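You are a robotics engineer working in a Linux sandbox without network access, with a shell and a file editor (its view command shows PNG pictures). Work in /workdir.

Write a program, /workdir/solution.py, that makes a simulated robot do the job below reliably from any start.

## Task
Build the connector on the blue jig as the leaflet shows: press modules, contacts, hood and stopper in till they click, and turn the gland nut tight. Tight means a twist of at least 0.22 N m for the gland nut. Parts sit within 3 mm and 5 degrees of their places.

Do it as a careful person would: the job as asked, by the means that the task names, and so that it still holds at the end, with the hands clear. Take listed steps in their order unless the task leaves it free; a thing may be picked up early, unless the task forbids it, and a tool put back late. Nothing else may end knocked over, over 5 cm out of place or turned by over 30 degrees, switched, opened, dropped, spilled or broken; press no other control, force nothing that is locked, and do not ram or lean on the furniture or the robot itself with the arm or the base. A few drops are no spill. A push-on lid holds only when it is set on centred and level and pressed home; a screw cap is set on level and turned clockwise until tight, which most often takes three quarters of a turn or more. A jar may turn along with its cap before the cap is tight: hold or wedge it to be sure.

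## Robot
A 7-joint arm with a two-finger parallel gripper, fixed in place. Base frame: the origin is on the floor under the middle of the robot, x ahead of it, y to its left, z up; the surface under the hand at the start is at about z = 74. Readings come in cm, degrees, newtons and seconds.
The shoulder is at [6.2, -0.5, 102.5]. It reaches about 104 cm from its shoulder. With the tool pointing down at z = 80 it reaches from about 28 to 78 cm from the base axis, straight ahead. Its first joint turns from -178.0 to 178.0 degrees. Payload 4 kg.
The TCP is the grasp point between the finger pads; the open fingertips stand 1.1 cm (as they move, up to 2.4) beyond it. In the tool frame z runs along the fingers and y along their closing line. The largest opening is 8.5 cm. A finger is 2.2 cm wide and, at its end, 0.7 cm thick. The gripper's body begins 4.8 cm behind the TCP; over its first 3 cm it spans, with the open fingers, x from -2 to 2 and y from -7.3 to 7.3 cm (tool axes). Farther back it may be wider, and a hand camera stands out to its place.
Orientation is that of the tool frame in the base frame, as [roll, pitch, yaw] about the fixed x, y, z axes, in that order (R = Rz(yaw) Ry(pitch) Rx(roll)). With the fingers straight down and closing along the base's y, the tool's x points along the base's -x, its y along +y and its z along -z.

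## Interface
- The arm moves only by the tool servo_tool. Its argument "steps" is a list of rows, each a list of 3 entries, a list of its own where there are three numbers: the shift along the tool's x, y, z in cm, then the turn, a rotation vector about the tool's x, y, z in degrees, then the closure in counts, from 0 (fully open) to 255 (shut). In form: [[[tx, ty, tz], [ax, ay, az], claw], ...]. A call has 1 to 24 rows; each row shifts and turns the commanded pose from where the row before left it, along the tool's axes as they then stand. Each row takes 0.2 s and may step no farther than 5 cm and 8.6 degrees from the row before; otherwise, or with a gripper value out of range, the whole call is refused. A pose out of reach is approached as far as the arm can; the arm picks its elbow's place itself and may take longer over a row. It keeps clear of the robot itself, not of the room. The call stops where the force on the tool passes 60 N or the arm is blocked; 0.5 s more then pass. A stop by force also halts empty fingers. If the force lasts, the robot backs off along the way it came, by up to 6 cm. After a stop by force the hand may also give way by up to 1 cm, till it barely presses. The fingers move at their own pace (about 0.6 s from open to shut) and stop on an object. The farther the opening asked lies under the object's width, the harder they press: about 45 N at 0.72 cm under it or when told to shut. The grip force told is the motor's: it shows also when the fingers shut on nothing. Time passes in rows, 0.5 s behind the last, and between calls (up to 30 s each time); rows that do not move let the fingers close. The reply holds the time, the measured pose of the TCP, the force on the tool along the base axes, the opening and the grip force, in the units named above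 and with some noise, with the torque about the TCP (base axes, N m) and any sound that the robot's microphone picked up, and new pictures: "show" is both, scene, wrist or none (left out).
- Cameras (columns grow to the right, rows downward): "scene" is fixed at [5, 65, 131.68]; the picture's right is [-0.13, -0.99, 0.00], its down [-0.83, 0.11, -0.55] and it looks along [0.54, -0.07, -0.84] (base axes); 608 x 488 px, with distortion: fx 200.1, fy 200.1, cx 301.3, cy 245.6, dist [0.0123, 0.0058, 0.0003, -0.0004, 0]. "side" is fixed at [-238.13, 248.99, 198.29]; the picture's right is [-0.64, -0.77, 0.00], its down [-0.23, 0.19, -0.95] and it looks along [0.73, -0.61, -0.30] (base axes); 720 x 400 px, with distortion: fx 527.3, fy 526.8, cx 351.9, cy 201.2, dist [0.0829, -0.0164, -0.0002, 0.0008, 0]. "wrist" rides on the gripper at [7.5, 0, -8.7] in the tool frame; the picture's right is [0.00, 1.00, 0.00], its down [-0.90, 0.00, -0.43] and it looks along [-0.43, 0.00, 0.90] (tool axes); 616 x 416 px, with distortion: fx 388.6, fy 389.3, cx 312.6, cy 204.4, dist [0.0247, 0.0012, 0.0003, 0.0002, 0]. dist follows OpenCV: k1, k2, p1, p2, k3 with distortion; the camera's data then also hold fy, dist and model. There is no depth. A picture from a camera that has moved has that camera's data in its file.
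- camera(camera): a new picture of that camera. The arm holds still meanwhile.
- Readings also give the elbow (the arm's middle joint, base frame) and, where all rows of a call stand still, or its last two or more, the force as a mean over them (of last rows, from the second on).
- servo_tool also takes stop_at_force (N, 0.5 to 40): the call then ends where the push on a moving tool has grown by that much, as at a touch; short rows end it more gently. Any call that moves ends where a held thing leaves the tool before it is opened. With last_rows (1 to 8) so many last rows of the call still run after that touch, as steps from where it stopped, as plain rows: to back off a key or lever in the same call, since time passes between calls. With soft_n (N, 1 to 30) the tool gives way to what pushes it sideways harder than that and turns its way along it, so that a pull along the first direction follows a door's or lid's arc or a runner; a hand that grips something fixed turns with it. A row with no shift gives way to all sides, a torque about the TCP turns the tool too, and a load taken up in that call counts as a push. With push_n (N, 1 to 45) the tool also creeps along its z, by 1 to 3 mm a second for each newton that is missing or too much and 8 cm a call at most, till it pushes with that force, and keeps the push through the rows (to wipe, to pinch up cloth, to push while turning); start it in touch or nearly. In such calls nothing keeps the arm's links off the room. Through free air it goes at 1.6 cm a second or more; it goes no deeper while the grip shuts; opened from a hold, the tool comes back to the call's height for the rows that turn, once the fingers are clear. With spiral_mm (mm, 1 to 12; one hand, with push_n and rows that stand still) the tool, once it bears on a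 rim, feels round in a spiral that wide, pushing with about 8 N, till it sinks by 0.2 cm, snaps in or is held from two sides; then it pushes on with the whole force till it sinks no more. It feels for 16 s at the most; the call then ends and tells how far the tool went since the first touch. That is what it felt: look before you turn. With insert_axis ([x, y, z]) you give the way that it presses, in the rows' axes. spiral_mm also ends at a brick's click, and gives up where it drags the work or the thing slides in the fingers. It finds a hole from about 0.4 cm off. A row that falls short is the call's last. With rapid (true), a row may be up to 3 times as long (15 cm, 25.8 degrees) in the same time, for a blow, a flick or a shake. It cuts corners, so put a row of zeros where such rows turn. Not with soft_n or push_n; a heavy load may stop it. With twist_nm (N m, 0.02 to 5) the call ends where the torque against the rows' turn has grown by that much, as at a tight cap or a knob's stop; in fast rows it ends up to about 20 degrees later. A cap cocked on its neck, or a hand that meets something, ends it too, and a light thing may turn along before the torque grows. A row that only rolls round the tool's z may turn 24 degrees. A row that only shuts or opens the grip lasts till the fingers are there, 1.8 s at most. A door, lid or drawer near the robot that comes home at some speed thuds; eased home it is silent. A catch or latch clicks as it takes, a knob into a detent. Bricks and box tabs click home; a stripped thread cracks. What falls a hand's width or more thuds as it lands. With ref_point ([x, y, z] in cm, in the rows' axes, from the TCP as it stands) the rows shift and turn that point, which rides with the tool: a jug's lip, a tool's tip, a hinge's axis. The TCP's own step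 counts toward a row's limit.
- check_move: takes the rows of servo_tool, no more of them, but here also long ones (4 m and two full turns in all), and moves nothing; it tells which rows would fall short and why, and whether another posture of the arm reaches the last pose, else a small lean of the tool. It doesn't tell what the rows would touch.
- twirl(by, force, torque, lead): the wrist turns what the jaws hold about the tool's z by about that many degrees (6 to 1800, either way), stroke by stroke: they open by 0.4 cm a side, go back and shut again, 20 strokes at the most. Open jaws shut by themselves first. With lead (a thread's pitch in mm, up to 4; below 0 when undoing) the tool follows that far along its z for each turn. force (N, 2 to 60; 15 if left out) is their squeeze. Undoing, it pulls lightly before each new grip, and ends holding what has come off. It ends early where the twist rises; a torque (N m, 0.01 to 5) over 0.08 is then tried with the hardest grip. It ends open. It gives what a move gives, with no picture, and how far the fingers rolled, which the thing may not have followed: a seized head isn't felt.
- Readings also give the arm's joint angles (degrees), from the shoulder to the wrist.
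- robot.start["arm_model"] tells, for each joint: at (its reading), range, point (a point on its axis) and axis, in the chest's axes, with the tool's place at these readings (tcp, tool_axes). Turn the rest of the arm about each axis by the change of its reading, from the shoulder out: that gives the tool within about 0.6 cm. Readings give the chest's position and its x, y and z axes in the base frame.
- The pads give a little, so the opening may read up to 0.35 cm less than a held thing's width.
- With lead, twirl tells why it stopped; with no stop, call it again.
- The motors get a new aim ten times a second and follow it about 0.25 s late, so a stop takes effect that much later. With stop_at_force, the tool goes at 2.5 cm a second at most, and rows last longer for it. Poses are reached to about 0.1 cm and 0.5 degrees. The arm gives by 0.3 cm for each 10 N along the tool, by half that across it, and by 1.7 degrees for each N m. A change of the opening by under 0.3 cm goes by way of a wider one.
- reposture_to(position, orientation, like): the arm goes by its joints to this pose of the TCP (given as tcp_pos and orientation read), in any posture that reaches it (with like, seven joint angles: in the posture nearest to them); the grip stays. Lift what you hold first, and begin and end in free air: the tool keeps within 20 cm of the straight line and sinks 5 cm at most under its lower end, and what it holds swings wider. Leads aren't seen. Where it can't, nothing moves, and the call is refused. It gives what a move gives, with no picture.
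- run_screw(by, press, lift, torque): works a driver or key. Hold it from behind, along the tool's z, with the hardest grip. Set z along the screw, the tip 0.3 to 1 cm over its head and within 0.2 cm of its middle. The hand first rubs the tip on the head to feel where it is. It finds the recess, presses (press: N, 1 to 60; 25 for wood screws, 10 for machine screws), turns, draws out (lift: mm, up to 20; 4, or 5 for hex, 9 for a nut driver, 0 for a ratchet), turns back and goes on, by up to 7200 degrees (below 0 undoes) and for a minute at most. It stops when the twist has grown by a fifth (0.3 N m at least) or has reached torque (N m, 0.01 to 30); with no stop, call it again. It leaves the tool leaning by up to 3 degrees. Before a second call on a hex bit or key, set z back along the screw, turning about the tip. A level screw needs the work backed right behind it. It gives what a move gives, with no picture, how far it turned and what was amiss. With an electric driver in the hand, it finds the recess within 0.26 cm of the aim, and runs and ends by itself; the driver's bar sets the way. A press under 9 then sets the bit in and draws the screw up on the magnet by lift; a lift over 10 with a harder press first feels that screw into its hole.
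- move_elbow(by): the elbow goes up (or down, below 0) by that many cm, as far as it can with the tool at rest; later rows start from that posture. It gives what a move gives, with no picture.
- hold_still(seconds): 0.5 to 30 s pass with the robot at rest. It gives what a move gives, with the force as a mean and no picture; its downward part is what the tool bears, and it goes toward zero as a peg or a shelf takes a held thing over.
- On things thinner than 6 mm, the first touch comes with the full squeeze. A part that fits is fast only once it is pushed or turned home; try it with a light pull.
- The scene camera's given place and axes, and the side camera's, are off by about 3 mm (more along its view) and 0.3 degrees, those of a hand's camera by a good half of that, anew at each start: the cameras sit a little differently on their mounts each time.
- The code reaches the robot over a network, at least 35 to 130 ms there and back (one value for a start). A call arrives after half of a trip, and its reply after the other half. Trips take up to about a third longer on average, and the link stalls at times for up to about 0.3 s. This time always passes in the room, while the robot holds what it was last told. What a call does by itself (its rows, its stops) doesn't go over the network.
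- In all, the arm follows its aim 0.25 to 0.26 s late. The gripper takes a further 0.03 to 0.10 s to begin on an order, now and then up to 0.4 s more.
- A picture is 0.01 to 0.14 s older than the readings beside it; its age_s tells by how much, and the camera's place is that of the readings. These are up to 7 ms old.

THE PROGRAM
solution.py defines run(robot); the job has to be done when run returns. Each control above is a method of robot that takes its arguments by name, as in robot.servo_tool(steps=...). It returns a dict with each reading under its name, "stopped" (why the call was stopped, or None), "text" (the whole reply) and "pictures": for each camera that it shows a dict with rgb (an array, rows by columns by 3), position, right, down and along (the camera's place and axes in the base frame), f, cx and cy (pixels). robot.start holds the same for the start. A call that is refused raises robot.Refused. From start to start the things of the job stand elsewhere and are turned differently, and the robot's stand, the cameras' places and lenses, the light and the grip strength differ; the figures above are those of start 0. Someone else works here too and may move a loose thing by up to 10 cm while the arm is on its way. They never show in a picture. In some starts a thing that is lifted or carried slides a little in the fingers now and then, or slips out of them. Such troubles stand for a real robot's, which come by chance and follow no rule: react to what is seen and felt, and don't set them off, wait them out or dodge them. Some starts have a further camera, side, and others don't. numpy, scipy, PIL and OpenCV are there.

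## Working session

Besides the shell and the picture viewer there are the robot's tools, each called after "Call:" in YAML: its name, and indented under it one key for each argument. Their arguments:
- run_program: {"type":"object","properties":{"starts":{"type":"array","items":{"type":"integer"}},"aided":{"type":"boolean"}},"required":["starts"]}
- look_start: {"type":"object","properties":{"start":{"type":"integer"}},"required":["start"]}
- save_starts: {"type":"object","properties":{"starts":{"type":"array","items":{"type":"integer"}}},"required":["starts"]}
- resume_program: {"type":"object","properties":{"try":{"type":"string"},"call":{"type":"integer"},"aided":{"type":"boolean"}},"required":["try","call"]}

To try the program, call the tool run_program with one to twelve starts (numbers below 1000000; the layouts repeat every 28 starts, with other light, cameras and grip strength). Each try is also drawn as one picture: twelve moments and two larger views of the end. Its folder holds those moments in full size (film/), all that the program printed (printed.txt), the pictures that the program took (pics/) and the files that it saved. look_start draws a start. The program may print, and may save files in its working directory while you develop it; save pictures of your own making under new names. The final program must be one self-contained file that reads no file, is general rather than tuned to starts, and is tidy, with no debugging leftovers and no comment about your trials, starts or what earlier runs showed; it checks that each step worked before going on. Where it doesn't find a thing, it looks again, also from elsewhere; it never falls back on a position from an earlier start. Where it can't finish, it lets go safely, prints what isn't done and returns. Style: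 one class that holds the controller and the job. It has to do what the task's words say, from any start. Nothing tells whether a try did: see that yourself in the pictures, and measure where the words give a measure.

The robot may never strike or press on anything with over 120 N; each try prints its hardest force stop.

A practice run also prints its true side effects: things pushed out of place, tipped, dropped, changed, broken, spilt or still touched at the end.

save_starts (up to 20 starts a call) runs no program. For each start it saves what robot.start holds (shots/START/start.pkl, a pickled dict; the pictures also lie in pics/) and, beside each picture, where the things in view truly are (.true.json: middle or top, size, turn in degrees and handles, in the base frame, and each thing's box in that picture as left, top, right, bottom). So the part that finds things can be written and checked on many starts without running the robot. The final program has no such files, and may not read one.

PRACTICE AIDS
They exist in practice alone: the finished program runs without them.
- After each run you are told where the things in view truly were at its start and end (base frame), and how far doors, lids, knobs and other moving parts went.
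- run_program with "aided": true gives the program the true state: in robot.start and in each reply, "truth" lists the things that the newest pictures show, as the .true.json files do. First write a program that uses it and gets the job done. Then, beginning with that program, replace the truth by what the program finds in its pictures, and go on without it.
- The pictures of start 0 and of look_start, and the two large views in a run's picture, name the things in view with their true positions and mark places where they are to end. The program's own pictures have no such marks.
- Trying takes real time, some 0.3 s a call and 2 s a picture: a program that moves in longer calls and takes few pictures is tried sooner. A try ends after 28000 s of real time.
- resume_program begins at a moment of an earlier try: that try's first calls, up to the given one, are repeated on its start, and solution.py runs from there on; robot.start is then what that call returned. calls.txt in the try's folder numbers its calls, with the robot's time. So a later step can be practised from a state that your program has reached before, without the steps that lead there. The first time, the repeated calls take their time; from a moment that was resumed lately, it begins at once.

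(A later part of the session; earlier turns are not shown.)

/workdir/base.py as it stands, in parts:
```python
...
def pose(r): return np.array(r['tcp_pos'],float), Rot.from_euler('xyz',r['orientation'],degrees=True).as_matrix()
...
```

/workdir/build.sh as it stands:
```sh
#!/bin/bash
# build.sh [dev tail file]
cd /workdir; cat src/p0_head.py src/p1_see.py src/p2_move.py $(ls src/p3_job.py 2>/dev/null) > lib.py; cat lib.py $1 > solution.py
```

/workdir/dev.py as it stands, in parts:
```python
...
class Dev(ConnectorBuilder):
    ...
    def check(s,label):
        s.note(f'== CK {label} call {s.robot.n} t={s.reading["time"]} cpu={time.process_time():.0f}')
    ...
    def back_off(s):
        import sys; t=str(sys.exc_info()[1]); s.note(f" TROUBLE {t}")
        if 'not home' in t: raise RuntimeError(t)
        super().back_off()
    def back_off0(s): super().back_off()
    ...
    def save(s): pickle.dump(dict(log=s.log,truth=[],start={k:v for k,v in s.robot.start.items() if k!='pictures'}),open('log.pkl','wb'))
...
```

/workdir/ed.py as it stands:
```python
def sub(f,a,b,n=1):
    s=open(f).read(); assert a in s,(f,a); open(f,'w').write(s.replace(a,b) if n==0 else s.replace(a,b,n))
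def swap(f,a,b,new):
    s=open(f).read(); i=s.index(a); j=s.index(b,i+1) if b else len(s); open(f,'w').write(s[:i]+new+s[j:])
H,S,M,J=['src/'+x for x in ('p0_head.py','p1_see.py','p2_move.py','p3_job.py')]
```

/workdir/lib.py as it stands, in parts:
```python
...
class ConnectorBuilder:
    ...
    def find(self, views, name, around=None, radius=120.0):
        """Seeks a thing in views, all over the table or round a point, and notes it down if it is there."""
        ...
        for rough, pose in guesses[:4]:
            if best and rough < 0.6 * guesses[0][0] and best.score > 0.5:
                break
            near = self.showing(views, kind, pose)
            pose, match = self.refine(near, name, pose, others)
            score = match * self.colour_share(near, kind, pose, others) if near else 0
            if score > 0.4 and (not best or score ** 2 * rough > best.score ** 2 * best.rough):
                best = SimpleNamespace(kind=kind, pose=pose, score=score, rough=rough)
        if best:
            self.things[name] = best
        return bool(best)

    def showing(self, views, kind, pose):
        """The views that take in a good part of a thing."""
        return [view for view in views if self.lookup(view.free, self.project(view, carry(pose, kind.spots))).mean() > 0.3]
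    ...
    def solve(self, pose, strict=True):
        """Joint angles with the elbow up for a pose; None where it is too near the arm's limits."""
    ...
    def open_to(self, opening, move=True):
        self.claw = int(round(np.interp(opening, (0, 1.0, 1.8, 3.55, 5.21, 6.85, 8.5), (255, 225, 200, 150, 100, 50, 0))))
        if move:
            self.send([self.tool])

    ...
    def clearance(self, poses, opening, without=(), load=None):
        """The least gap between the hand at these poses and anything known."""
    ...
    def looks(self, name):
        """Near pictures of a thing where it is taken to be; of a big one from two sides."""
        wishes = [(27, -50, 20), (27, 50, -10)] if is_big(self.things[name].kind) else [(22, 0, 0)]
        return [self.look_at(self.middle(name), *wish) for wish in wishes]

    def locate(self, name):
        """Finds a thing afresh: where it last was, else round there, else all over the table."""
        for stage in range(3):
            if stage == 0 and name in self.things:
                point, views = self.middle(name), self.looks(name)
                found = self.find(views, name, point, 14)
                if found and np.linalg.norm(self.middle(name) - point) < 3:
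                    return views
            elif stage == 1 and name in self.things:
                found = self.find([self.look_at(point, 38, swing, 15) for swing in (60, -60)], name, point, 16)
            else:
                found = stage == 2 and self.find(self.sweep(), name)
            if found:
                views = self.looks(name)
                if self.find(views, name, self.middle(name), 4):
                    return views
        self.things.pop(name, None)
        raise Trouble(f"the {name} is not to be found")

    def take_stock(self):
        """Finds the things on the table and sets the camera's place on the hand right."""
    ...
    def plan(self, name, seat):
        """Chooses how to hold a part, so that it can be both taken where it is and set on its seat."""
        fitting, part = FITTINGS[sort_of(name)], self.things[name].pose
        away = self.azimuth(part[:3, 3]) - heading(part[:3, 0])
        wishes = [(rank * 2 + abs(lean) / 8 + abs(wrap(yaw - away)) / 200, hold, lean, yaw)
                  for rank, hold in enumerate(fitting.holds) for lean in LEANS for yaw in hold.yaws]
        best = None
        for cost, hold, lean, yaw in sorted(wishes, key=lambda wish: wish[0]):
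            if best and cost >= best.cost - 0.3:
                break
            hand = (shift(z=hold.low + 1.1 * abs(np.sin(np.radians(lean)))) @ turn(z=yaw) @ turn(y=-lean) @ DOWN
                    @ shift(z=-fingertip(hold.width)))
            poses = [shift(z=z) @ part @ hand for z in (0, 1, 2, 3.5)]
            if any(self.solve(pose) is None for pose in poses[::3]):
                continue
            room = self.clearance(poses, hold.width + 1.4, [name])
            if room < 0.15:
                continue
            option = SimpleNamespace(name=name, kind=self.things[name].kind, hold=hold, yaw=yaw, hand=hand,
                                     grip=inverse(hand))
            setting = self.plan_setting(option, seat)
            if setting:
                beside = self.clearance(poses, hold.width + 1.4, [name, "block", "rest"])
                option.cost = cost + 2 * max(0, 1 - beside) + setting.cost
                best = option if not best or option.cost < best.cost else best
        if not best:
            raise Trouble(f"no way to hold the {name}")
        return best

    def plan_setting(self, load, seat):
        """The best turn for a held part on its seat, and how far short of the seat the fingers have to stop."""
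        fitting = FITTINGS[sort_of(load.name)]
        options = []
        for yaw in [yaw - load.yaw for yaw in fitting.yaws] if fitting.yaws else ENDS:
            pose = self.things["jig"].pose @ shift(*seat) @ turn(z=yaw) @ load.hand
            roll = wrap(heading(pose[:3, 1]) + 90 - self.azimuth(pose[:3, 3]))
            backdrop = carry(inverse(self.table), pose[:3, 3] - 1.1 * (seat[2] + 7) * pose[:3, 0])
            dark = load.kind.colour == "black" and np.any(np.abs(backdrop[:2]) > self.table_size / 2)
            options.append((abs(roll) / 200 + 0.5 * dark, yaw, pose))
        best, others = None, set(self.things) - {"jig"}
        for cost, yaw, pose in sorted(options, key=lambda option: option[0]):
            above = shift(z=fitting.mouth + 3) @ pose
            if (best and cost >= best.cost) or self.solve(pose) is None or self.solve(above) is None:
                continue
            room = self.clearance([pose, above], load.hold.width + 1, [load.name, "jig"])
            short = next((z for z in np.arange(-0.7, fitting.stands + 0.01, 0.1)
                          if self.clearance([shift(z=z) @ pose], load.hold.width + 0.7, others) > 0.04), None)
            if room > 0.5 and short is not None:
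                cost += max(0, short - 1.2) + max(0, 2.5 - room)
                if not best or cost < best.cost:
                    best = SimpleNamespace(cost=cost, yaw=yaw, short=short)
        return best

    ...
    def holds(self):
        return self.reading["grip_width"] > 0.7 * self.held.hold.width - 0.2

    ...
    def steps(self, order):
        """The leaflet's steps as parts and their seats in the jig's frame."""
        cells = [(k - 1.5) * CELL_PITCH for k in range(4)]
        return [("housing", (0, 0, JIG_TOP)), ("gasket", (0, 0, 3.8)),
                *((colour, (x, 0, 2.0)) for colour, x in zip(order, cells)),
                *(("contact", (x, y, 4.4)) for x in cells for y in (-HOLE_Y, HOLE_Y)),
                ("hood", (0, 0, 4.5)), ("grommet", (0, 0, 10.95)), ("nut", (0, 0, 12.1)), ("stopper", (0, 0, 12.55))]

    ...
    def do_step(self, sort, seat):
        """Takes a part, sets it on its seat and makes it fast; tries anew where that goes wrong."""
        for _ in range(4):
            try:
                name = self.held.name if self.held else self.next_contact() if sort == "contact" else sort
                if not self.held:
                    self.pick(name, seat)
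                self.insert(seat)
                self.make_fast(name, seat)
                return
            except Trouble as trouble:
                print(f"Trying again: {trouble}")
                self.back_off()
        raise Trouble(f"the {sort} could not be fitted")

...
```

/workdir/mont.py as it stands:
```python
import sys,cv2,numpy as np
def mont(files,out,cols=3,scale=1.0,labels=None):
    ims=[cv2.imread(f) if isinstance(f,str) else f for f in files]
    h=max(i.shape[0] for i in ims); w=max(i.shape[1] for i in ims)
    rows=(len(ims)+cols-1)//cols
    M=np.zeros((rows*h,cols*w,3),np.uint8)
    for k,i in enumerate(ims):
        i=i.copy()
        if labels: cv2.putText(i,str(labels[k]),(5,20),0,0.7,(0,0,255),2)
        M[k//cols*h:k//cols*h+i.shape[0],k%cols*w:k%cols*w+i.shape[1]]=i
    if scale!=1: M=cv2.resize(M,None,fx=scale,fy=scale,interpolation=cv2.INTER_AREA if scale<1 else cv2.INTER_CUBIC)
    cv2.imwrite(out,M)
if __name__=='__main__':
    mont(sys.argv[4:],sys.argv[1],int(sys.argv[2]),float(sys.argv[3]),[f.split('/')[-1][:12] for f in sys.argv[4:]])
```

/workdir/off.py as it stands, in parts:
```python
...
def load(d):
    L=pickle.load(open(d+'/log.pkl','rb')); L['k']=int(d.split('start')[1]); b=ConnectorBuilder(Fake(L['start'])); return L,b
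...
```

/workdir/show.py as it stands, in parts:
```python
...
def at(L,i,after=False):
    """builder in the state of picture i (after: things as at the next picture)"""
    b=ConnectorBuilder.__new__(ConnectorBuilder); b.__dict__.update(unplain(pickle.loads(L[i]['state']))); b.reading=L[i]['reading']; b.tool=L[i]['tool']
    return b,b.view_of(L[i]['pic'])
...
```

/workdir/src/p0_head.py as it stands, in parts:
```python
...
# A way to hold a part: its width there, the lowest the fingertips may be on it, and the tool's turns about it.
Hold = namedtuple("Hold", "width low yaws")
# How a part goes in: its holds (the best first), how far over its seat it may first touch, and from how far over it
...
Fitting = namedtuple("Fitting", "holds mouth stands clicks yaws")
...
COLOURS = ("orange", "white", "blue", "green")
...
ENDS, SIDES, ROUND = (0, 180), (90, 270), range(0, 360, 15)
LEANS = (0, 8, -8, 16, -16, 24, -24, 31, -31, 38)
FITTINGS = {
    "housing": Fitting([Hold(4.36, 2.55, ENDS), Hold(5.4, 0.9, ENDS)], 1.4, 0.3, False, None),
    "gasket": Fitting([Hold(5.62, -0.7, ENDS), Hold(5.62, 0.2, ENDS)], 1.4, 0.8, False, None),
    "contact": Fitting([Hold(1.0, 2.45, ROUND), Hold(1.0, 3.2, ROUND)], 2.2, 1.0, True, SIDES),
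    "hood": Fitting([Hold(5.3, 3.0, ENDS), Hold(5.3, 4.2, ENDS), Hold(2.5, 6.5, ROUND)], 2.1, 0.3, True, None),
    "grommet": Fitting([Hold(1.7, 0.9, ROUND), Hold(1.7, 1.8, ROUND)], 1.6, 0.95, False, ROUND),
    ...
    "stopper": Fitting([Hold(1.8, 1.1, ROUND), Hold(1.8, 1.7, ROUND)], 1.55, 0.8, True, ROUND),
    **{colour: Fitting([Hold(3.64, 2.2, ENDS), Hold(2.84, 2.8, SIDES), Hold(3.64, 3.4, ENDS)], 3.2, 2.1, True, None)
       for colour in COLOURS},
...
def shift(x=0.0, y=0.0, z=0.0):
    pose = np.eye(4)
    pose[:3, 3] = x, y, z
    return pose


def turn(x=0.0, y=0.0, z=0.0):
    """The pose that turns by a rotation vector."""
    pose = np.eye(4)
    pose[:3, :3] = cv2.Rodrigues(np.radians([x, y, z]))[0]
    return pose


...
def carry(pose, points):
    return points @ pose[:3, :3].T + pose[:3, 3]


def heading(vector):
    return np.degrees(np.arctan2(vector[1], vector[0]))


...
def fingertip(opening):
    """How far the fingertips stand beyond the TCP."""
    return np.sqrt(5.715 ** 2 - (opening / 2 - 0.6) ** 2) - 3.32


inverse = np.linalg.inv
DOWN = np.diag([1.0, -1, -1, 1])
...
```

View /workdir/tmp/b.png

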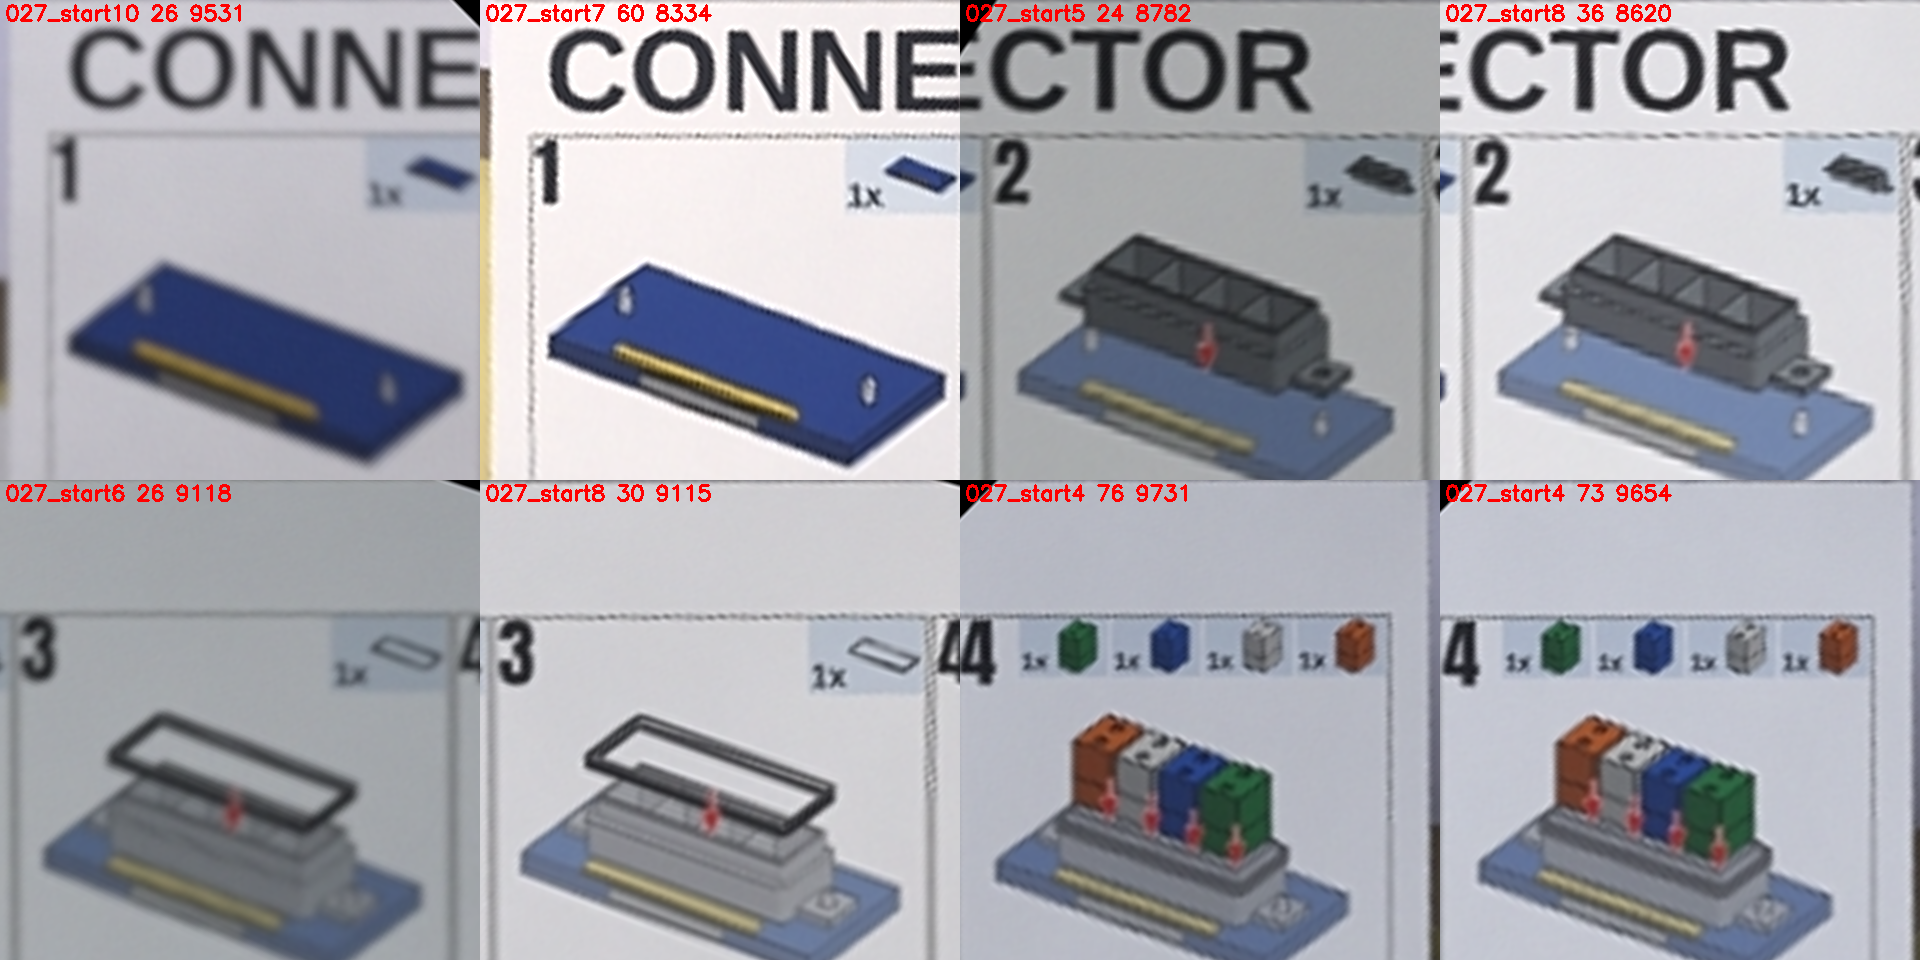

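```bash
cd /workdir
python - <<'E'
import json,glob,numpy as np
for s in range(28):
    T={}
    for f in glob.glob(f'shots/{s}/pics/*.true.json'):
        d=json.load(open(f)); d=d if isinstance(d,list) else d.get('things',d)
        for t in d: T[t['name']]=t
    g=lambda n:T.get(n,{})
    h,r,l,j,st=g('connector housing'),g('connector shell rest'),g('connector leaflet'),g('connector jig'),g('gland stopper')
    w=lambda a:(a+180)%360-180
    print(s,'hous',h.get('centre'),h.get('yaw'),'rest',r.get('yaw'),'gask',g('housing gasket').get('yaw'),'leaf',l.get('yaw'),'jig',j.get('yaw'),'stop',st.get('centre'))
E
for s in 3 8; do echo "=== $s"; grep -n -B7 -A12 'left the tool' runs/027_start$s/trace.txt | grep -v ' pic ' | cut -c1-170 | head -64; done
```

```text
0 hous [67.9, 18.7, 78.1] -35.0 rest None gask -35.0 leaf None jig 102.0 stop None
1 hous [60.7, 1.2, 78.1] -43.0 rest None gask -43.0 leaf None jig -22.0 stop None
2 hous [72.2, 8.5, 78.1] -36.0 rest -36.0 gask -36.0 leaf -45.0 jig 18.0 stop None
3 hous [60.9, 18.6, 76.5] 22.0 rest None gask -47.0 leaf None jig -97.0 stop None
4 hous [70.9, 6.6, 78.1] -54.0 rest None gask -54.0 leaf -46.0 jig 14.0 stop None
5 hous [70.3, 20.3, 78.1] -32.0 rest None gask -32.0 leaf None jig -44.0 stop None
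6 hous [49.9, 15.7, 75.9] 73.0 rest -38.0 gask -38.0 leaf None jig -140.0 stop None
7 hous [55.4, -24.5, 78.1] -85.0 rest None gask -85.0 leaf None jig 74.0 stop None
8 hous [66.4, 7.7, 78.1] -38.0 rest -38.0 gask -38.0 leaf -45.0 jig -147.0 stop [27.9, 38.5, 75.3]
9 hous [67.9, 12.0, 78.1] -38.0 rest None gask -38.0 leaf -44.0 jig -52.0 stop None
10 hous [46.5, -30.2, 78.1] -101.0 rest None gask -101.0 leaf None jig 120.0 stop [43.0, 10.5, 75.3]
11 hous [59.2, 15.6, 78.1] -54.0 rest None gask -54.0 leaf None jig -45.0 stop None
12 hous [59.1, 19.3, 78.1] -42.0 rest None gask -42.0 leaf None jig 122.0 stop None
13 hous [46.8, 23.6, 75.9] 98.0 rest -48.0 gask -48.0 leaf -45.0 jig 151.0 stop None
14 hous [44.4, -35.3, 78.1] -97.0 rest None gask -97.0 leaf -88.0 jig -119.0 stop None
15 hous [61.0, 18.6, 78.1] -36.0 rest -36.0 gask -36.0 leaf -45.0 jig -60.0 stop None
16 hous [63.7, 6.1, 78.1] -35.0 rest None gask -35.0 leaf None jig -69.0 stop None
17 hous [65.4, 10.3, 78.1] -42.0 rest None gask -42.0 leaf None jig 113.0 stop None
18 hous [56.8, 11.4, 76.6] -146.0 rest None gask -47.0 leaf None jig -60.0 stop None
19 hous [49.4, -29.1, 78.1] -81.0 rest None gask -81.0 leaf None jig 161.0 stop None
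20 hous [53.3, 11.9, 78.1] -48.0 rest None gask -48.0 leaf None jig 134.0 stop None
21 hous [54.9, -30.2, 78.1] -97.0 rest None gask -97.0 leaf None jig 179.0 stop None
22 hous [44.4, -24.9, 78.1] -82.0 rest -82.0 gask -82.0 leaf -90.0 jig 85.0 stop None
23 hous [63.9, 7.4, 78.1] -37.0 rest None gask -37.0 leaf None jig -148.0 stop None
24 hous [45.5, -37.5, 78.1] -90.0 rest None gask -90.0 leaf None jig 57.0 stop None
25 hous [60.8, 18.5, 78.1] -53.0 rest -53.0 gask -53.0 leaf -45.0 jig -45.0 stop None
26 hous [64.6, 10.6, 78.1] -48.0 rest None gask -48.0 leaf None jig -163.0 stop None
27 hous [74.2, 12.7, 78.1] -44.0 rest -44.0 gask -44.0 leaf None jig 141.0 stop None
=== 3
45-  #27 servo 12  p[60.47, 18.8, 85.07] f[0.3, 0.2, -0.2] tq0.02 w5.74 j3 0.3 j7 -4.7   
47- track housing True m0.97 s0.62 [-0.03  0.04 -0.05  0.83  0.34  0.03] [60.89 18.6  76.53] err [-0.01  0.    0.03] yaw -0.0 tilt 8.5/8
48-  #29 servo 4  p[60.63, 18.99, 81.1] f[0.3, 0.2, 0.1] tq-0.03 w5.74 j3 1.4 j7 -6.8   
49-  #30 servo 5 {'stop_at_force': 6} p[60.63, 18.94, 79.42] f[0.7, 0.1, -0.4] tq0.03 w5.74 j3 1.8 j7 -7.5   
50-  #31 servo 1  p[60.61, 18.96, 79.45] f[0.7, -0.3, 0.6] tq0.03 w4.45 j3 1.7 j7 -7.5   
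51-  #32 servo 3  p[60.54, 18.93, 82.61] f[0.2, -0.7, -3.4] tq0.02 w4.45 j3 1.5 j7 -6.9   
52:  #33 servo 20  p[44.77, 32.46, 89.36] f[-0.4, 0.1, -4.2] tq-0.02 w0.0 j3 -18.9 j7 32.2 stopped in row 19: the held thing left the tool thud 
53: TROUBLE stopped on the way: stopped in row 19: the held thing left the tool; the commanded pose is now the measured one
54-  #34 servo 1  p[44.81, 32.56, 89.62] f[0.4, -0.4, -0.3] tq-0.03 w5.1 j3 -19.0 j7 32.2   
55-  #35 servo 1  p[44.82, 32.52, 90.07] f[1.2, -0.5, 0.1] tq0.01 w5.1 j3 -19.1 j7 32.3   
56-  #36 servo 18  p[37.07, 30.32, 103.09] f[-0.6, -1.0, 0.2] tq0.03 w5.1 j3 7.6 j7 -110.9   
58-  #38 servo 24  p[47.82, 30.71, 104.72] f[-0.3, -0.5, -0.5] tq-0.01 w5.1 j3 -16.8 j7 67.7   
60- find housing True 0.87 [52.48 28.53 75.87] err [-0.02 -0.07 -0.03] yaw 0.6 tilt 0.0/0
61-  #40 servo 24  p[47.77, 24.84, 93.76] f[0.6, -0.3, -0.6] tq-0.01 w5.1 j3 31.5 j7 -85.7   
62-  #41 servo 5  p[44.45, 27.33, 92.28] f[-0.9, 0.0, -0.8] tq0.01 w5.1 j3 41.3 j7 -108.2   
64-  #43 servo 24  p[53.73, 24.83, 92.5] f[0.2, -1.0, 0.1] tq-0.01 w5.1 j3 -20.1 j7 47.3   
65-  #44 servo 3  p[55.11, 26.18, 93.94] f[0.0, -1.3, 0.5] tq-0.02 w5.1 j3 -27.0 j7 64.2   
=== 8
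54- plan housing (4.36, 2.55) yaw 180 lean 0 cost 0.24
55-  #36 servo 17  p[66.25, 7.79, 86.78] f[-0.4, -0.4, 1.0] tq0.0 w5.71 j3 7.2 j7 -42.1   
57- track housing True m0.98 s0.61 [-0.05  0.03  0.    0.    0.   -0.05] [66.41  7.7  78.09] err [ 0.01 -0.   -0.01] yaw -0.4 tilt 0.0/0
58-  #38 servo 5  p[66.56, 7.67, 82.78] f[-0.5, -0.1, -0.5] tq0.02 w5.71 j3 7.2 j7 -41.9   
59-  #39 servo 6 {'stop_at_force': 6} p[66.48, 7.7, 80.99] f[-0.1, 0.2, 0.9] tq0.0 w5.71 j3 7.1 j7 -41.8   
60-  #40 servo 1  p[66.44, 7.66, 80.96] f[-0.6, 0.5, -1.0] tq-0.03 w4.44 j3 6.8 j7 -41.4   
61:  #41 servo 3  p[66.56, 7.66, 84.24] f[0.3, 0.2, 0.0] tq-0.01 w0.0 j3 7.1 j7 -41.6 stopped in row 3: the held thing left the tool  
62: TROUBLE stopped on the way up: stopped in row 3: the held thing left the tool; the commanded pose is now the measured one
63-  #42 servo 1  p[66.56, 7.65, 84.24] f[-0.7, 0.2, -0.2] tq0.03 w4.96 j3 7.1 j7 -41.6   
64-  #43 servo 6  p[66.52, 7.71, 89.32] f[1.4, 0.0, -0.4] tq0.0 w4.96 j3 7.4 j7 -42.0   
65-  #44 servo 10  p[58.86, 10.06, 97.34] f[-1.2, -0.1, 0.4] tq0.01 w4.96 j3 35.1 j7 -92.4   
67-  #46 servo 24  p[67.28, 4.44, 98.45] f[0.3, 0.3, -0.5] tq0.02 w4.96 j3 -16.5 j7 54.4   
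68-  #47 servo 2  p[67.72, 4.44, 99.17] f[1.0, 0.0, -0.5] tq0.07 w4.96 j3 -19.5 j7 63.8   
70- find housing True 0.94 [66.57  7.57 78.09] err [-0.03 -0.03 -0.01] yaw 0.2 tilt 0.0/0
71-  #49 servo 24  p[60.54, 7.72, 94.52] f[-0.8, -0.5, 0.4] tq0.0 w4.96 j3 33.4 j7 -80.4   
72-  #50 servo 3  p[58.85, 9.99, 94.13] f[-0.2, 0.6, -0.2] tq-0.02 w4.96 j3 38.1 j7 -91.0   
74-  #52 servo 24  p[67.26, 4.02, 95.15] f[0.3, -0.5, -0.9] tq0.03 w4.96 j3 -18.0 j7 53.8   
--
82-  #57 servo 5  p[66.66, 7.45, 82.64] f[-0.5, -0.4, 0.6] tq0.0 w5.76 j3 9.3 j7 -42.4   
83-  #58 servo 5 {'stop_at_force': 6} p[66.62, 7.62, 80.95] f[-0.2, -0.1, -0.9] tq0.03 w5.76 j3 9.2 j7 -42.4   
84-  #59 servo 1  p[66.6, 7.57, 80.98] f[0.4, 0.3, 0.3] tq0.01 w4.43 j3 9.3 j7 -42.3   
85-  #60 servo 3  p[66.48, 7.51, 84.26] f[-0.2, 0.0, -3.4] tq0.01 w4.43 j3 9.6 j7 -42.7   
86-  #61 servo 20  p[45.54, 24.72, 83.87] f[-0.7, 0.4, -3.0] tq0.01 w4.43 j3 -8.7 j7 -4.4   
88- hold 0.94 (0, array([ 0.03, -0.02,  0.  ])) [45.59 24.74 81.01] err [0.09 0.04 0.01] yaw -0.4 tilt 0.4/0
89:  #63 servo 6  p[39.39, 33.72, 90.09] f[-0.2, 0.2, 0.3] tq-0.01 w0.01 j3 -9.4 j7 -17.3 stopped in row 6: the held thing left the tool  
90: TROUBLE stopped on the way: stopped in row 6: the held thing left the tool; the commanded pose is now the measured one
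91-  #64 servo 1  p[39.39, 33.72, 90.09] f[0.1, 0.4, 0.1] tq-0.04 w5.06 j3 -9.4 j7 -17.3   
92-  #65 servo 1  p[39.39, 33.72, 90.09] f[0.3, 0.0, 0.5] tq-0.01 w5.06 j3 -9.4 j7 -17.3   
93-  #66 servo 12  p[31.8, 30.93, 103.43] f[0.2, 0.8, -0.3] tq-0.02 w5.08 j3 2.4 j7 -114.2   
95-  #68 servo 24  p[42.62, 31.89, 105.0] f[0.3, 0.6, 0.1] tq0.01 w5.08 j3 -11.7 j7 71.7   
97- find housing False 
98-  #70 servo 6  p[37.14, 26.63, 115.14] f[0.5, -0.5, -0.4] tq0.02 w5.07 j3 -12.4 j7 86.6   
100-  #72 servo 20  p[32.31, 31.43, 115.35] f[0.7, 0.0, 0.6] tq-0.01 w5.07 j3 -26.3 j7 -88.6   
102- find housing False 
```

```bash
cd /workdir && python - <<'E'
import re,glob
for d in sorted(glob.glob('runs/02[0-7]_start*')):
    try: T=open(d+'/trace.txt').read().split('\n')
    except: continue
    tag='';out=[];n=0
    for l in T:
        m=re.match(r' plan (\w+)',l)
        if m: tag=m.group(1); n+=1
        m=re.match(r' hold ([\d.]+) \(([\d.]+), array\(\[(.*?)\]\)\)(.*)',l)
        if m:
            v=[float(x) for x in m.group(3).split(',')]
            if abs(v[2])>.3 or abs(v[0])>.3: out.append(f'{tag}#{n} m{m.group(1)} {v} {m.group(4)[m.group(4).find("err"):] if "err" in m.group(4) else ""}')
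        if 'left the tool' in l and '#' in l: out.append(f'{tag}#{n} OUT')
    print(d,n,'picks;',' | '.join(out))
E
python - <<'E'
import pickle
for s in (1,3,4,5,6,7,8,10,11,12):
    L=pickle.load(open(f'/workdir/runs/027_start{s}/log.pkl','rb'))['log']
    print(s,[l['reading']['finger_force'] for l in L if 'check_hold' in l['tag']][:8])
E
```

```text
runs/020_start2 0 picks; 
runs/021_start2 5 picks; 
runs/022_start0 0 picks; 
runs/023_start0 16 picks; orange#3 m0.96 [0.07, 0.02, 0.54] err [ 0.01 -0.07  0.08] yaw -0.1 tilt 2.6/2
runs/024_start0 0 picks; 
runs/025_start0 6 picks; 
runs/025_start9 6 picks; grommet#4 m0.69 [-0.13, -0.02, 1.7] err [ 0.07  0.09 -1.74] yaw -0.0 tilt 7.7/0
runs/026_start0 19 picks; 
runs/026_start1 4 picks; housing#2 m0.89 [0.08, 0.02, -0.32] err [ 0.13 -0.01  0.  ] yaw -0.1 tilt 0.2/0 | housing#2 m0.99 [0.09, 0.01, -0.33] err [ 0.02  0.02 -0.01] yaw -0.1 tilt 0.4/0
runs/026_start4 4 picks; housing#3 OUT
runs/026_start7 4 picks; 
runs/027_start1 18 picks; 
runs/027_start10 3 picks; 
runs/027_start11 3 picks; 
runs/027_start12 19 picks; 
runs/027_start3 4 picks; housing#1 OUT
runs/027_start4 18 picks; 
runs/027_start5 3 picks; housing#1 m0.98 [0.0, -0.01, -0.32] err [0.05 0.02 0.31] yaw -0.3 tilt 0.1/0
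runs/027_start6 3 picks; 
runs/027_start7 17 picks; 
runs/027_start8 2 picks; housing#1 OUT | housing#2 OUT
1 [42.8, 43.1, 42.6, 42.5, 43.1, 42.9, 42.8, 42.8]
3 [23.8, 23.5, 23.9, 24.2, 23.4]
4 [22.0, 21.4, 21.6, 21.4, 22.1, 21.8, 22.0, 22.2]
5 [30.1, 30.6, 30.9, 30.4, 31.2]
6 [23.9, 23.9, 24.1, 23.8, 24.0]
7 [42.4, 42.4, 42.7, 42.3, 42.6, 42.4, 42.0, 42.9]
8 [30.7]
10 [37.0, 37.7, 38.2, 37.6, 37.3]
11 [35.0, 34.4, 34.8, 34.4, 34.3]
12 [30.1, 30.3, 30.0, 30.1, 30.0, 29.9, 29.5, 29.6]
```

```bash
cd /workdir && python show.py runs/027_start8 raw 19 20 && cp tmp/a.png tmp/c.png; grep ' pic ' runs/027_start8/trace.txt | tr '\n' ';' | cut -c1-900; python - <<'E'
from show import *
out=[];lab=[]
L=load('runs/027_start8'); i=[k for k,l in enumerate(L) if 'check_hold' in l['tag']][-1]
for k in (i+1,i+2): out.append(L[k]['pic']['rgb'][...,::-1]); lab.append(f'8 {k}'); print([t for t in L[k]['truth'] if 'housing' in t['name'] and 'gasket' not in t['name']])
for s in (4,7):
    L=load(f'runs/027_start{s}'); ks=[k for k,l in enumerate(L) if l['tag'].startswith('stopper')]
    print(s,[(k,L[k]['tag']) for k in ks][:12])
    for k in (ks[:1]+ks[1:2] if s==7 else ks[0:4:2]): out.append(L[k]['pic']['rgb'][...,::-1]); lab.append(f'{s} {k}')
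mont(out,'tmp/b.png',3,1,lab)
E
```

```text
 pic 0  overlook<sweep; pic 1  overlook<sweep; pic 2  overlook<sweep; pic 3  overlook<sweep; pic 4  overlook<sweep; pic 5  look_at<calibrate; pic 6  look_at<calibrate; pic 7  look_at<calibrate; pic 8  look_at<calibrate; pic 9 housing look_at<looks; pic 10 housing look_at<looks; pic 11 housing look_at<looks; pic 12 housing look_at<looks; pic 13 housing pick<do_step; pic 14 housing look_at<looks; pic 15 housing look_at<looks; pic 16 housing look_at<looks; pic 17 housing look_at<looks; pic 18 housing pick<do_step; pic 19 housing check_hold<check_hold; pic 20 housing look_at<looks; pic 21 housing look_at<looks; pic 22 housing look_at<locate; pic 23 housing look_at<locate; pic 24 housing overlook<sweep; pic 25 housing overlook<sweep; pic 26 housing overlook<sweep; pic 27 housing overlook<sweep; pic 28 housing overlook<sweep; pic 29 housing overlook<sweep; pic 30 housing overlook<sweep; pic 31
[{'name': 'connector housing', 'centre': [40.4, 33.3, 76.7], 'size': [18.6, 5.4, 3.8], 'yaw': 33.0, 'tilt': 90, 'foot_top_z': [74.0, 79.4]}]
[{'name': 'connector housing', 'centre': [40.4, 33.3, 76.7], 'size': [18.6, 5.4, 3.8], 'yaw': 33.0, 'tilt': 90, 'foot_top_z': [74.0, 79.4]}]
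4 [(60, 'stopper overlook<sweep'), (61, 'stopper overlook<sweep'), (62, 'stopper overlook<sweep'), (63, 'stopper overlook<sweep'), (64, 'stopper overlook<sweep'), (65, 'stopper overlook<sweep'), (66, 'stopper overlook<sweep'), (67, 'stopper overlook<sweep'), (68, 'stopper overlook<sweep'), (69, 'stopper overlook<sweep'), (70, 'stopper overlook<sweep'), (71, 'stopper overlook<sweep')]
7 []
```

View /workdir/tmp/b.png

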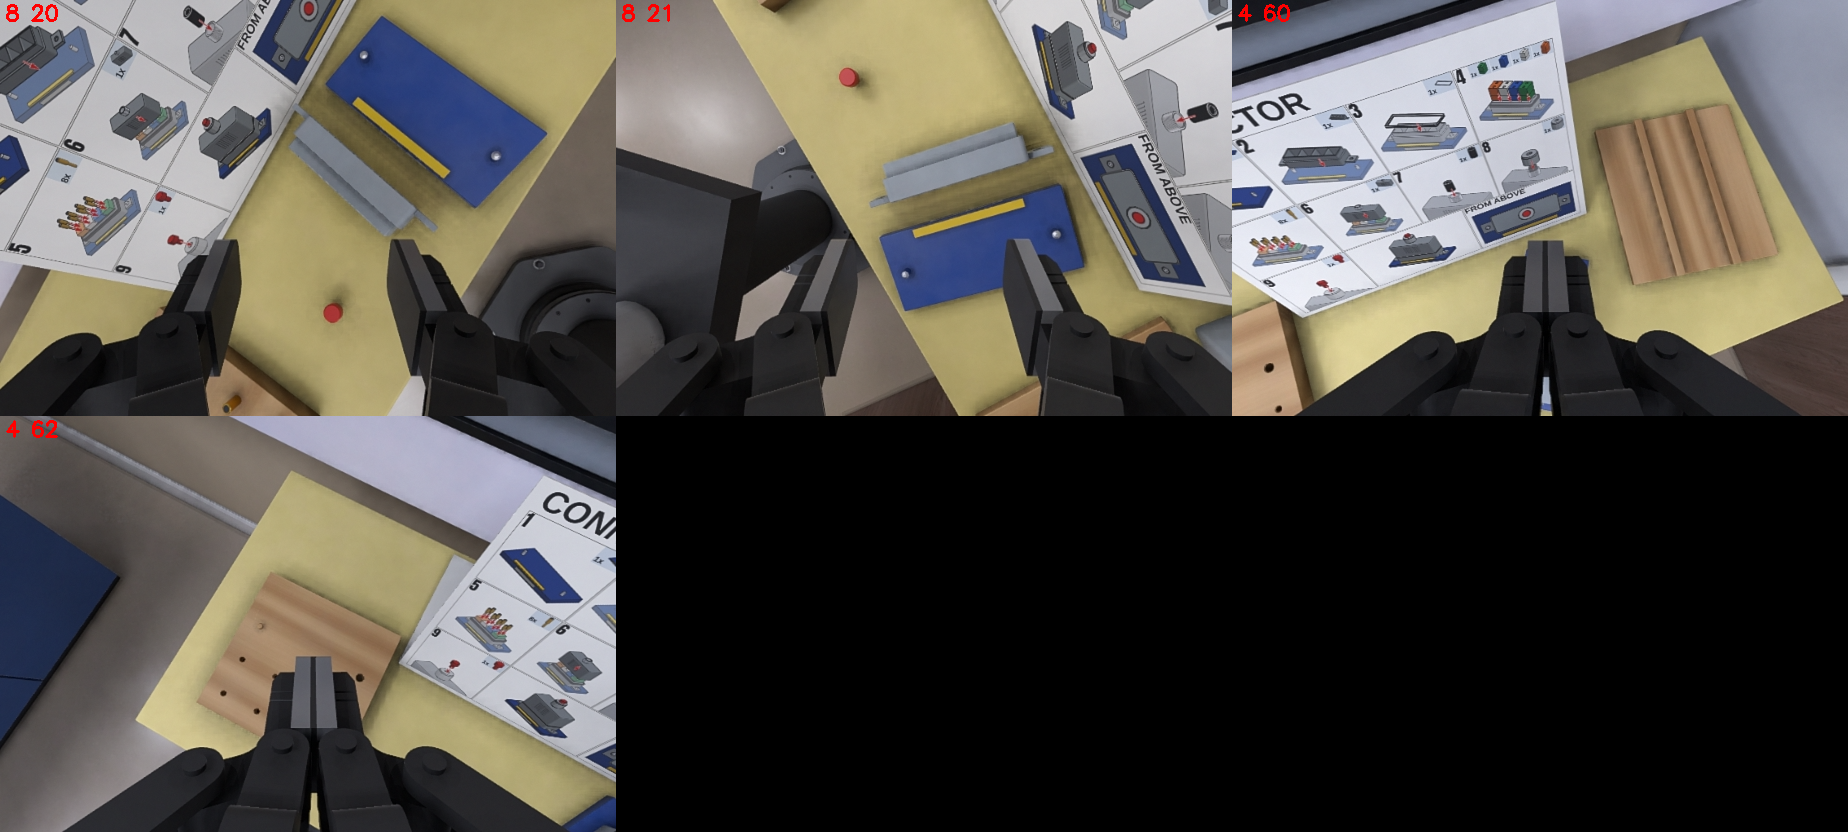

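```bash
cd /workdir && grep -h 'find stopper' runs/027_start*/trace.txt | head -30; python - <<'E'
from show import *
out=[];lab=[]
for s in (4,7):
    L=load(f'runs/027_start{s}')
    seen=[(i,t) for i,l in enumerate(L) for t in l['truth'] if t['name']=='gland stopper']
    print(s,[(i,t['centre'],t['tilt']) for i,t in seen][:8])
    b,v=at(L,len(L)-1); sh=b.things['leaflet'].pose; lev=shift(*sh[:3,3])@turn(z=heading(sh[:3,0]))
    if seen: print('in leaflet frame',carry(inverse(lev),np.array(seen[0][1]['centre'])))
    for i in ([0,1,2] if s==4 else [0,1,2]): out.append(L[i]['pic']['rgb'][...,::-1]); lab.append(f'{s} {i}')
mont(out,'tmp/b.png',3,1,lab)
E
```

```text
 find stopper True 0.88 [ 7.77 66.28 75.3 ]
 find stopper True 0.95 [43.12 10.56 75.3 ]
 find stopper True 0.95 [20.58 38.3  75.3 ]
 find stopper True 0.67 [32.4  51.43 75.3 ]
 find stopper True 0.97 [ 7.96 55.85 75.3 ]
 find stopper False 
 find stopper False 
 find stopper False 
 find stopper False 
 find stopper False 
 find stopper True 0.79 [15.18 83.12 75.3 ]
 find stopper True 0.61 [38.74 58.46 75.3 ]
 find stopper True 1.00 [63.23 37.37 75.3 ]
 find stopper True 0.78 [27.78 38.84 75.3 ]
4 [(13, [21.0, 27.7, 75.3], 0), (18, [21.0, 27.7, 75.3], 0), (21, [21.0, 27.7, 75.3], 0), (57, [21.0, 27.7, 75.3], 0), (59, [21.0, 27.7, 75.3], 0)]
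in leaflet frame [-14.42032663 -22.66884206   0.3       ]
7 []
```

View /workdir/tmp/b.png

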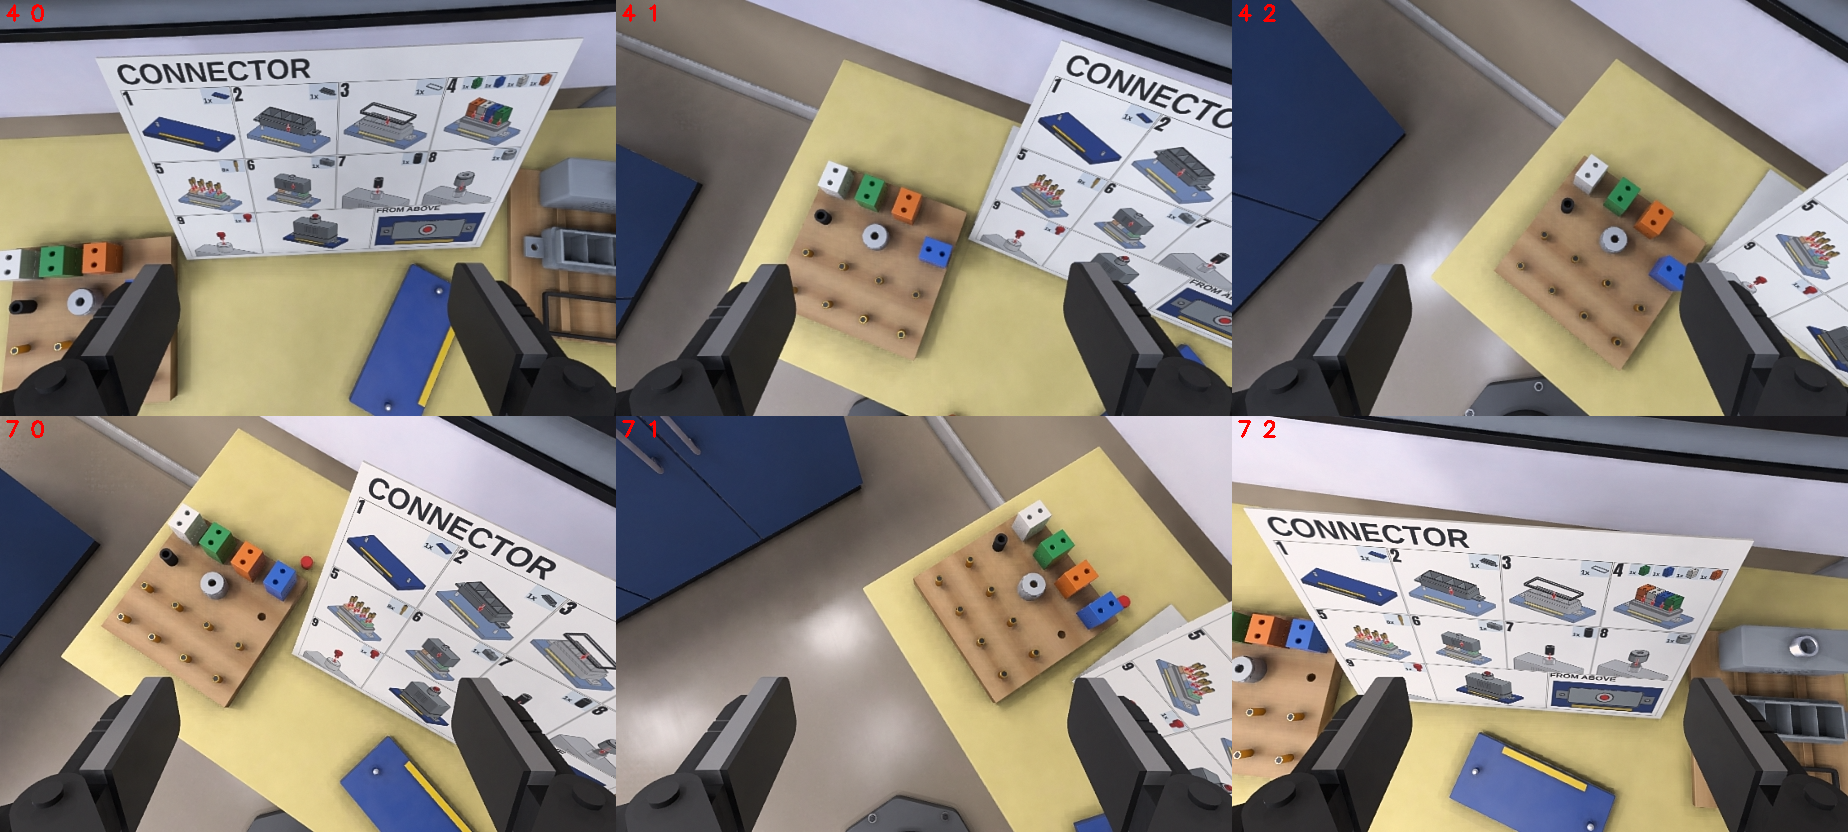

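```bash
cd /workdir && cat > t20.py <<'E'
from show import *
L=load('runs/027_start7'); b,v=at(L,59); b.held=None
sh=b.things['leaflet'].pose; lev=shift(*sh[:3,3])@turn(z=heading(sh[:3,0])); part=b.things['stopper'].pose
print(list(b.things)); print('leaflet frame',carry(inverse(lev),part[:3,3]),'block frame',carry(inverse(b.things['block'].pose),part[:3,3]))
R=[]
for hold in FITTINGS['stopper'].holds:
  for lean in (0,8,-8,16,-16,24,-24,31,-31,38,-38,45,-45):
    for roll in (0,10,-10,20,-20):
      for yaw in hold.yaws:
            hand = (shift(z=hold.low + 1.1 * abs(np.sin(np.radians(lean)))) @ turn(z=yaw) @ turn(y=-lean) @ DOWN@turn(x=roll) @ shift(z=-fingertip(hold.width)))
            poses = [shift(z=z) @ part @ hand for z in (0, 1, 2, 3.5)]
            room=[b.clearance(poses, hold.width + m, ['stopper']) for m in (1.4,.8)]
            if room[1]>0 and all(b.solve(p) is not None for p in poses[::3]): R.append((hold.low,lean,roll,yaw,np.round(room,2)))
for r in sorted(R,key=lambda r:(abs(r[2]),-r[4][1]))[:12]: print(r)
for r in sorted(R,key=lambda r:(-r[4][0]))[:8]: print(r)
E
python t20.py; python - <<'E'
import json,glob
from show import *
# where are the stoppers in all layouts (from survey logs)
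for d in sorted(glob.glob('runs/01[5-9]_start*')+glob.glob('runs/02*_start*')):
    try: T=[l for l in open(d+'/trace.txt') if 'find stopper True' in l]
    except: continue
    if T: print(d[5:],T[0].strip()[18:60],end=' | ')
E
```

```text
['leaflet', 'jig', 'rest', 'block', 'stopper']
leaflet frame [-25.48916466  12.68032249  -1.        ] block frame [12.88007505 -8.76100074  0.00018595]
(1.7, 45, 0, 345, array([0.13, 0.16]))
(1.7, -24, 0, 150, array([0.02, 0.13]))
(1.7, -45, 0, 165, array([0.13, 0.13]))
(1.7, 31, 0, 330, array([-0.04,  0.06]))
(1.7, -31, 0, 150, array([-0.04,  0.06]))
(1.7, 24, -10, 345, array([0.47, 0.54]))
(1.7, -24, 10, 165, array([0.47, 0.54]))
(1.7, -8, 10, 150, array([0.31, 0.46]))
(1.7, 31, -10, 345, array([0.37, 0.45]))
(1.7, -31, 10, 165, array([0.37, 0.45]))
(1.1, 16, -10, 345, array([0.41, 0.41]))
(1.1, -16, 10, 165, array([0.41, 0.41]))
(1.7, 8, -20, 0, array([1.08, 1.14]))
(1.7, -8, 20, 180, array([1.08, 1.14]))
(1.7, 16, -20, 0, array([1.02, 1.  ]))
(1.7, -16, 20, 180, array([1.02, 1.  ]))
(1.7, 24, -20, 0, array([0.85, 0.84]))
(1.7, -24, 20, 180, array([0.85, 0.84]))
(1.7, 31, -20, 0, array([0.71, 0.72]))
(1.7, -31, 20, 180, array([0.71, 0.72]))
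019_start2 0.66 0.71 [11.31 41.59 75.3 ] | 020_start2 0.75 [11.27 41.69 75.3 ] | 021_start2 0.73 [11.25 41.62 75.3 ] | 023_start0 0.82 [ 3.64 70.87 75.3 ] | 025_start0 0.81 [ 3.65 70.9  75.3 ] | 025_start9 0.97 [17.42 37.56 75.3 ] | 026_start0 0.90 [ 3.61 70.87 75.3 ] | 026_start1 0.96 [ 7.77 66.24 75.3 ] | 026_start7 1.00 [63.24 37.38 75.3 ] | 027_start1 0.88 [ 7.77 66.28 75.3 ] | 027_start10 0.95 [43.12 10.56 75.3 ] | 027_start11 0.95 [20.58 38.3  75.3 ] | 027_start12 0.67 [32.4  51.43 75.3 ] | 027_start3 0.97 [ 7.96 55.85 75.3 ] | 027_start5 0.79 [15.18 83.12 75.3 ] | 027_start6 0.61 [38.74 58.46 75.3 ] | 027_start7 1.00 [63.23 37.37 75.3 ] | 027_start8 0.78 [27.78 38.84 75.3 ] | 
```

```bash
cd /workdir && cat > e3.py <<'E'
exec(open('ed.py').read())
sub(H,'''Hold = namedtuple("Hold", "width low yaws")''','''Hold = namedtuple("Hold", "width low yaws lean", defaults=(90,))''')
sub(H,'''Fitting([Hold(4.36, 2.55, ENDS), Hold(5.4, 0.9, ENDS)], 1.4, 0.3, False, None)''','''Fitting([Hold(5.4, 0.6, ENDS), Hold(0.15, 1.1, SIDES, 8), Hold(4.36, 2.55, ENDS)], 1.4, 0.3, False, (0,))''')
sub(H,'1.4, 0.8, False, None)','1.4, 0.8, False, ENDS)')
sub(H,'2.1, 0.3, True, None)','2.1, 0.3, True, ENDS)')
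sub(H,'3.2, 2.1, True, None)','3.2, 2.1, True, ENDS)')
sub(J,'''        for yaw in [yaw - load.yaw for yaw in fitting.yaws] if fitting.yaws else ENDS:''','''        for yaw in np.subtract(fitting.yaws, 0 if load.kind.period else load.yaw):''')
sub(J,'''for lean in LEANS for yaw in hold.yaws]''','''for lean in LEANS for yaw in hold.yaws
                  if abs(lean) <= hold.lean]''')
sub(S,'''        if best:
            self.things[name] = best
''','''        if best:
            back = self.things[name].pose[:3, 1] if name in self.things else self.table[:3, 0]
            if kind.period == 180 and best.pose[:3, 1] @ back < 0:
                best.pose = best.pose @ turn(z=180)
            self.things[name] = best
''')
sub(J,'''        for stage in range(3):
''','''        if not self.held:
            self.open_to(8.5, move=False)
        for stage in range(3):
''')
sub(J,'''        return self.reading["grip_width"] > 0.7 * self.held.hold.width - 0.2''','''        return self.reading["grip_width"] > 0.7 * self.held.hold.width - 0.2 and "left the tool" not in str(self.reading["stopped"])''')
E
python e3.py; cat > dev_a.py <<'E'
def run(robot):
    d=Dev(robot)
    try:
        d.to_do=d.steps(d.take_stock()); skip=0
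        while d.to_do:
            d.check(len(d.to_do)); d.tag=d.to_do[0][0]
            try: d.do_step(*d.to_do[0])
            except (Trouble,RuntimeError) as e:
                print('SKIP',d.tag,e); d.back_off0(); skip+=1
                if d.held or skip>2 or d.tag in ('housing','orange','hood'): break
                if d.tag in COLOURS: d.to_do=[s for s in d.to_do if s[0]!='contact' or s[1][0]!=d.to_do[0][1][0]]
            d.to_do.pop(0)
        d.check(0); d.looks('jig'); print('end',len(d.to_do))
    except Exception:
        traceback.print_exc(limit=-1)
    finally: d.save()
E
python - <<'E'
exec(open('ed.py').read())
sub('dev.py','''        if 'not home' in t: raise RuntimeError(t)
''','''        s.nt=getattr(s,'nt',0)+1
        if 'not home' in t or 'to be found' in t or 'no way' in t: raise RuntimeError(t)
''')
E
./build.sh "dev.py dev_a.py" && python -c "import solution"
```

```text
(no output)
```

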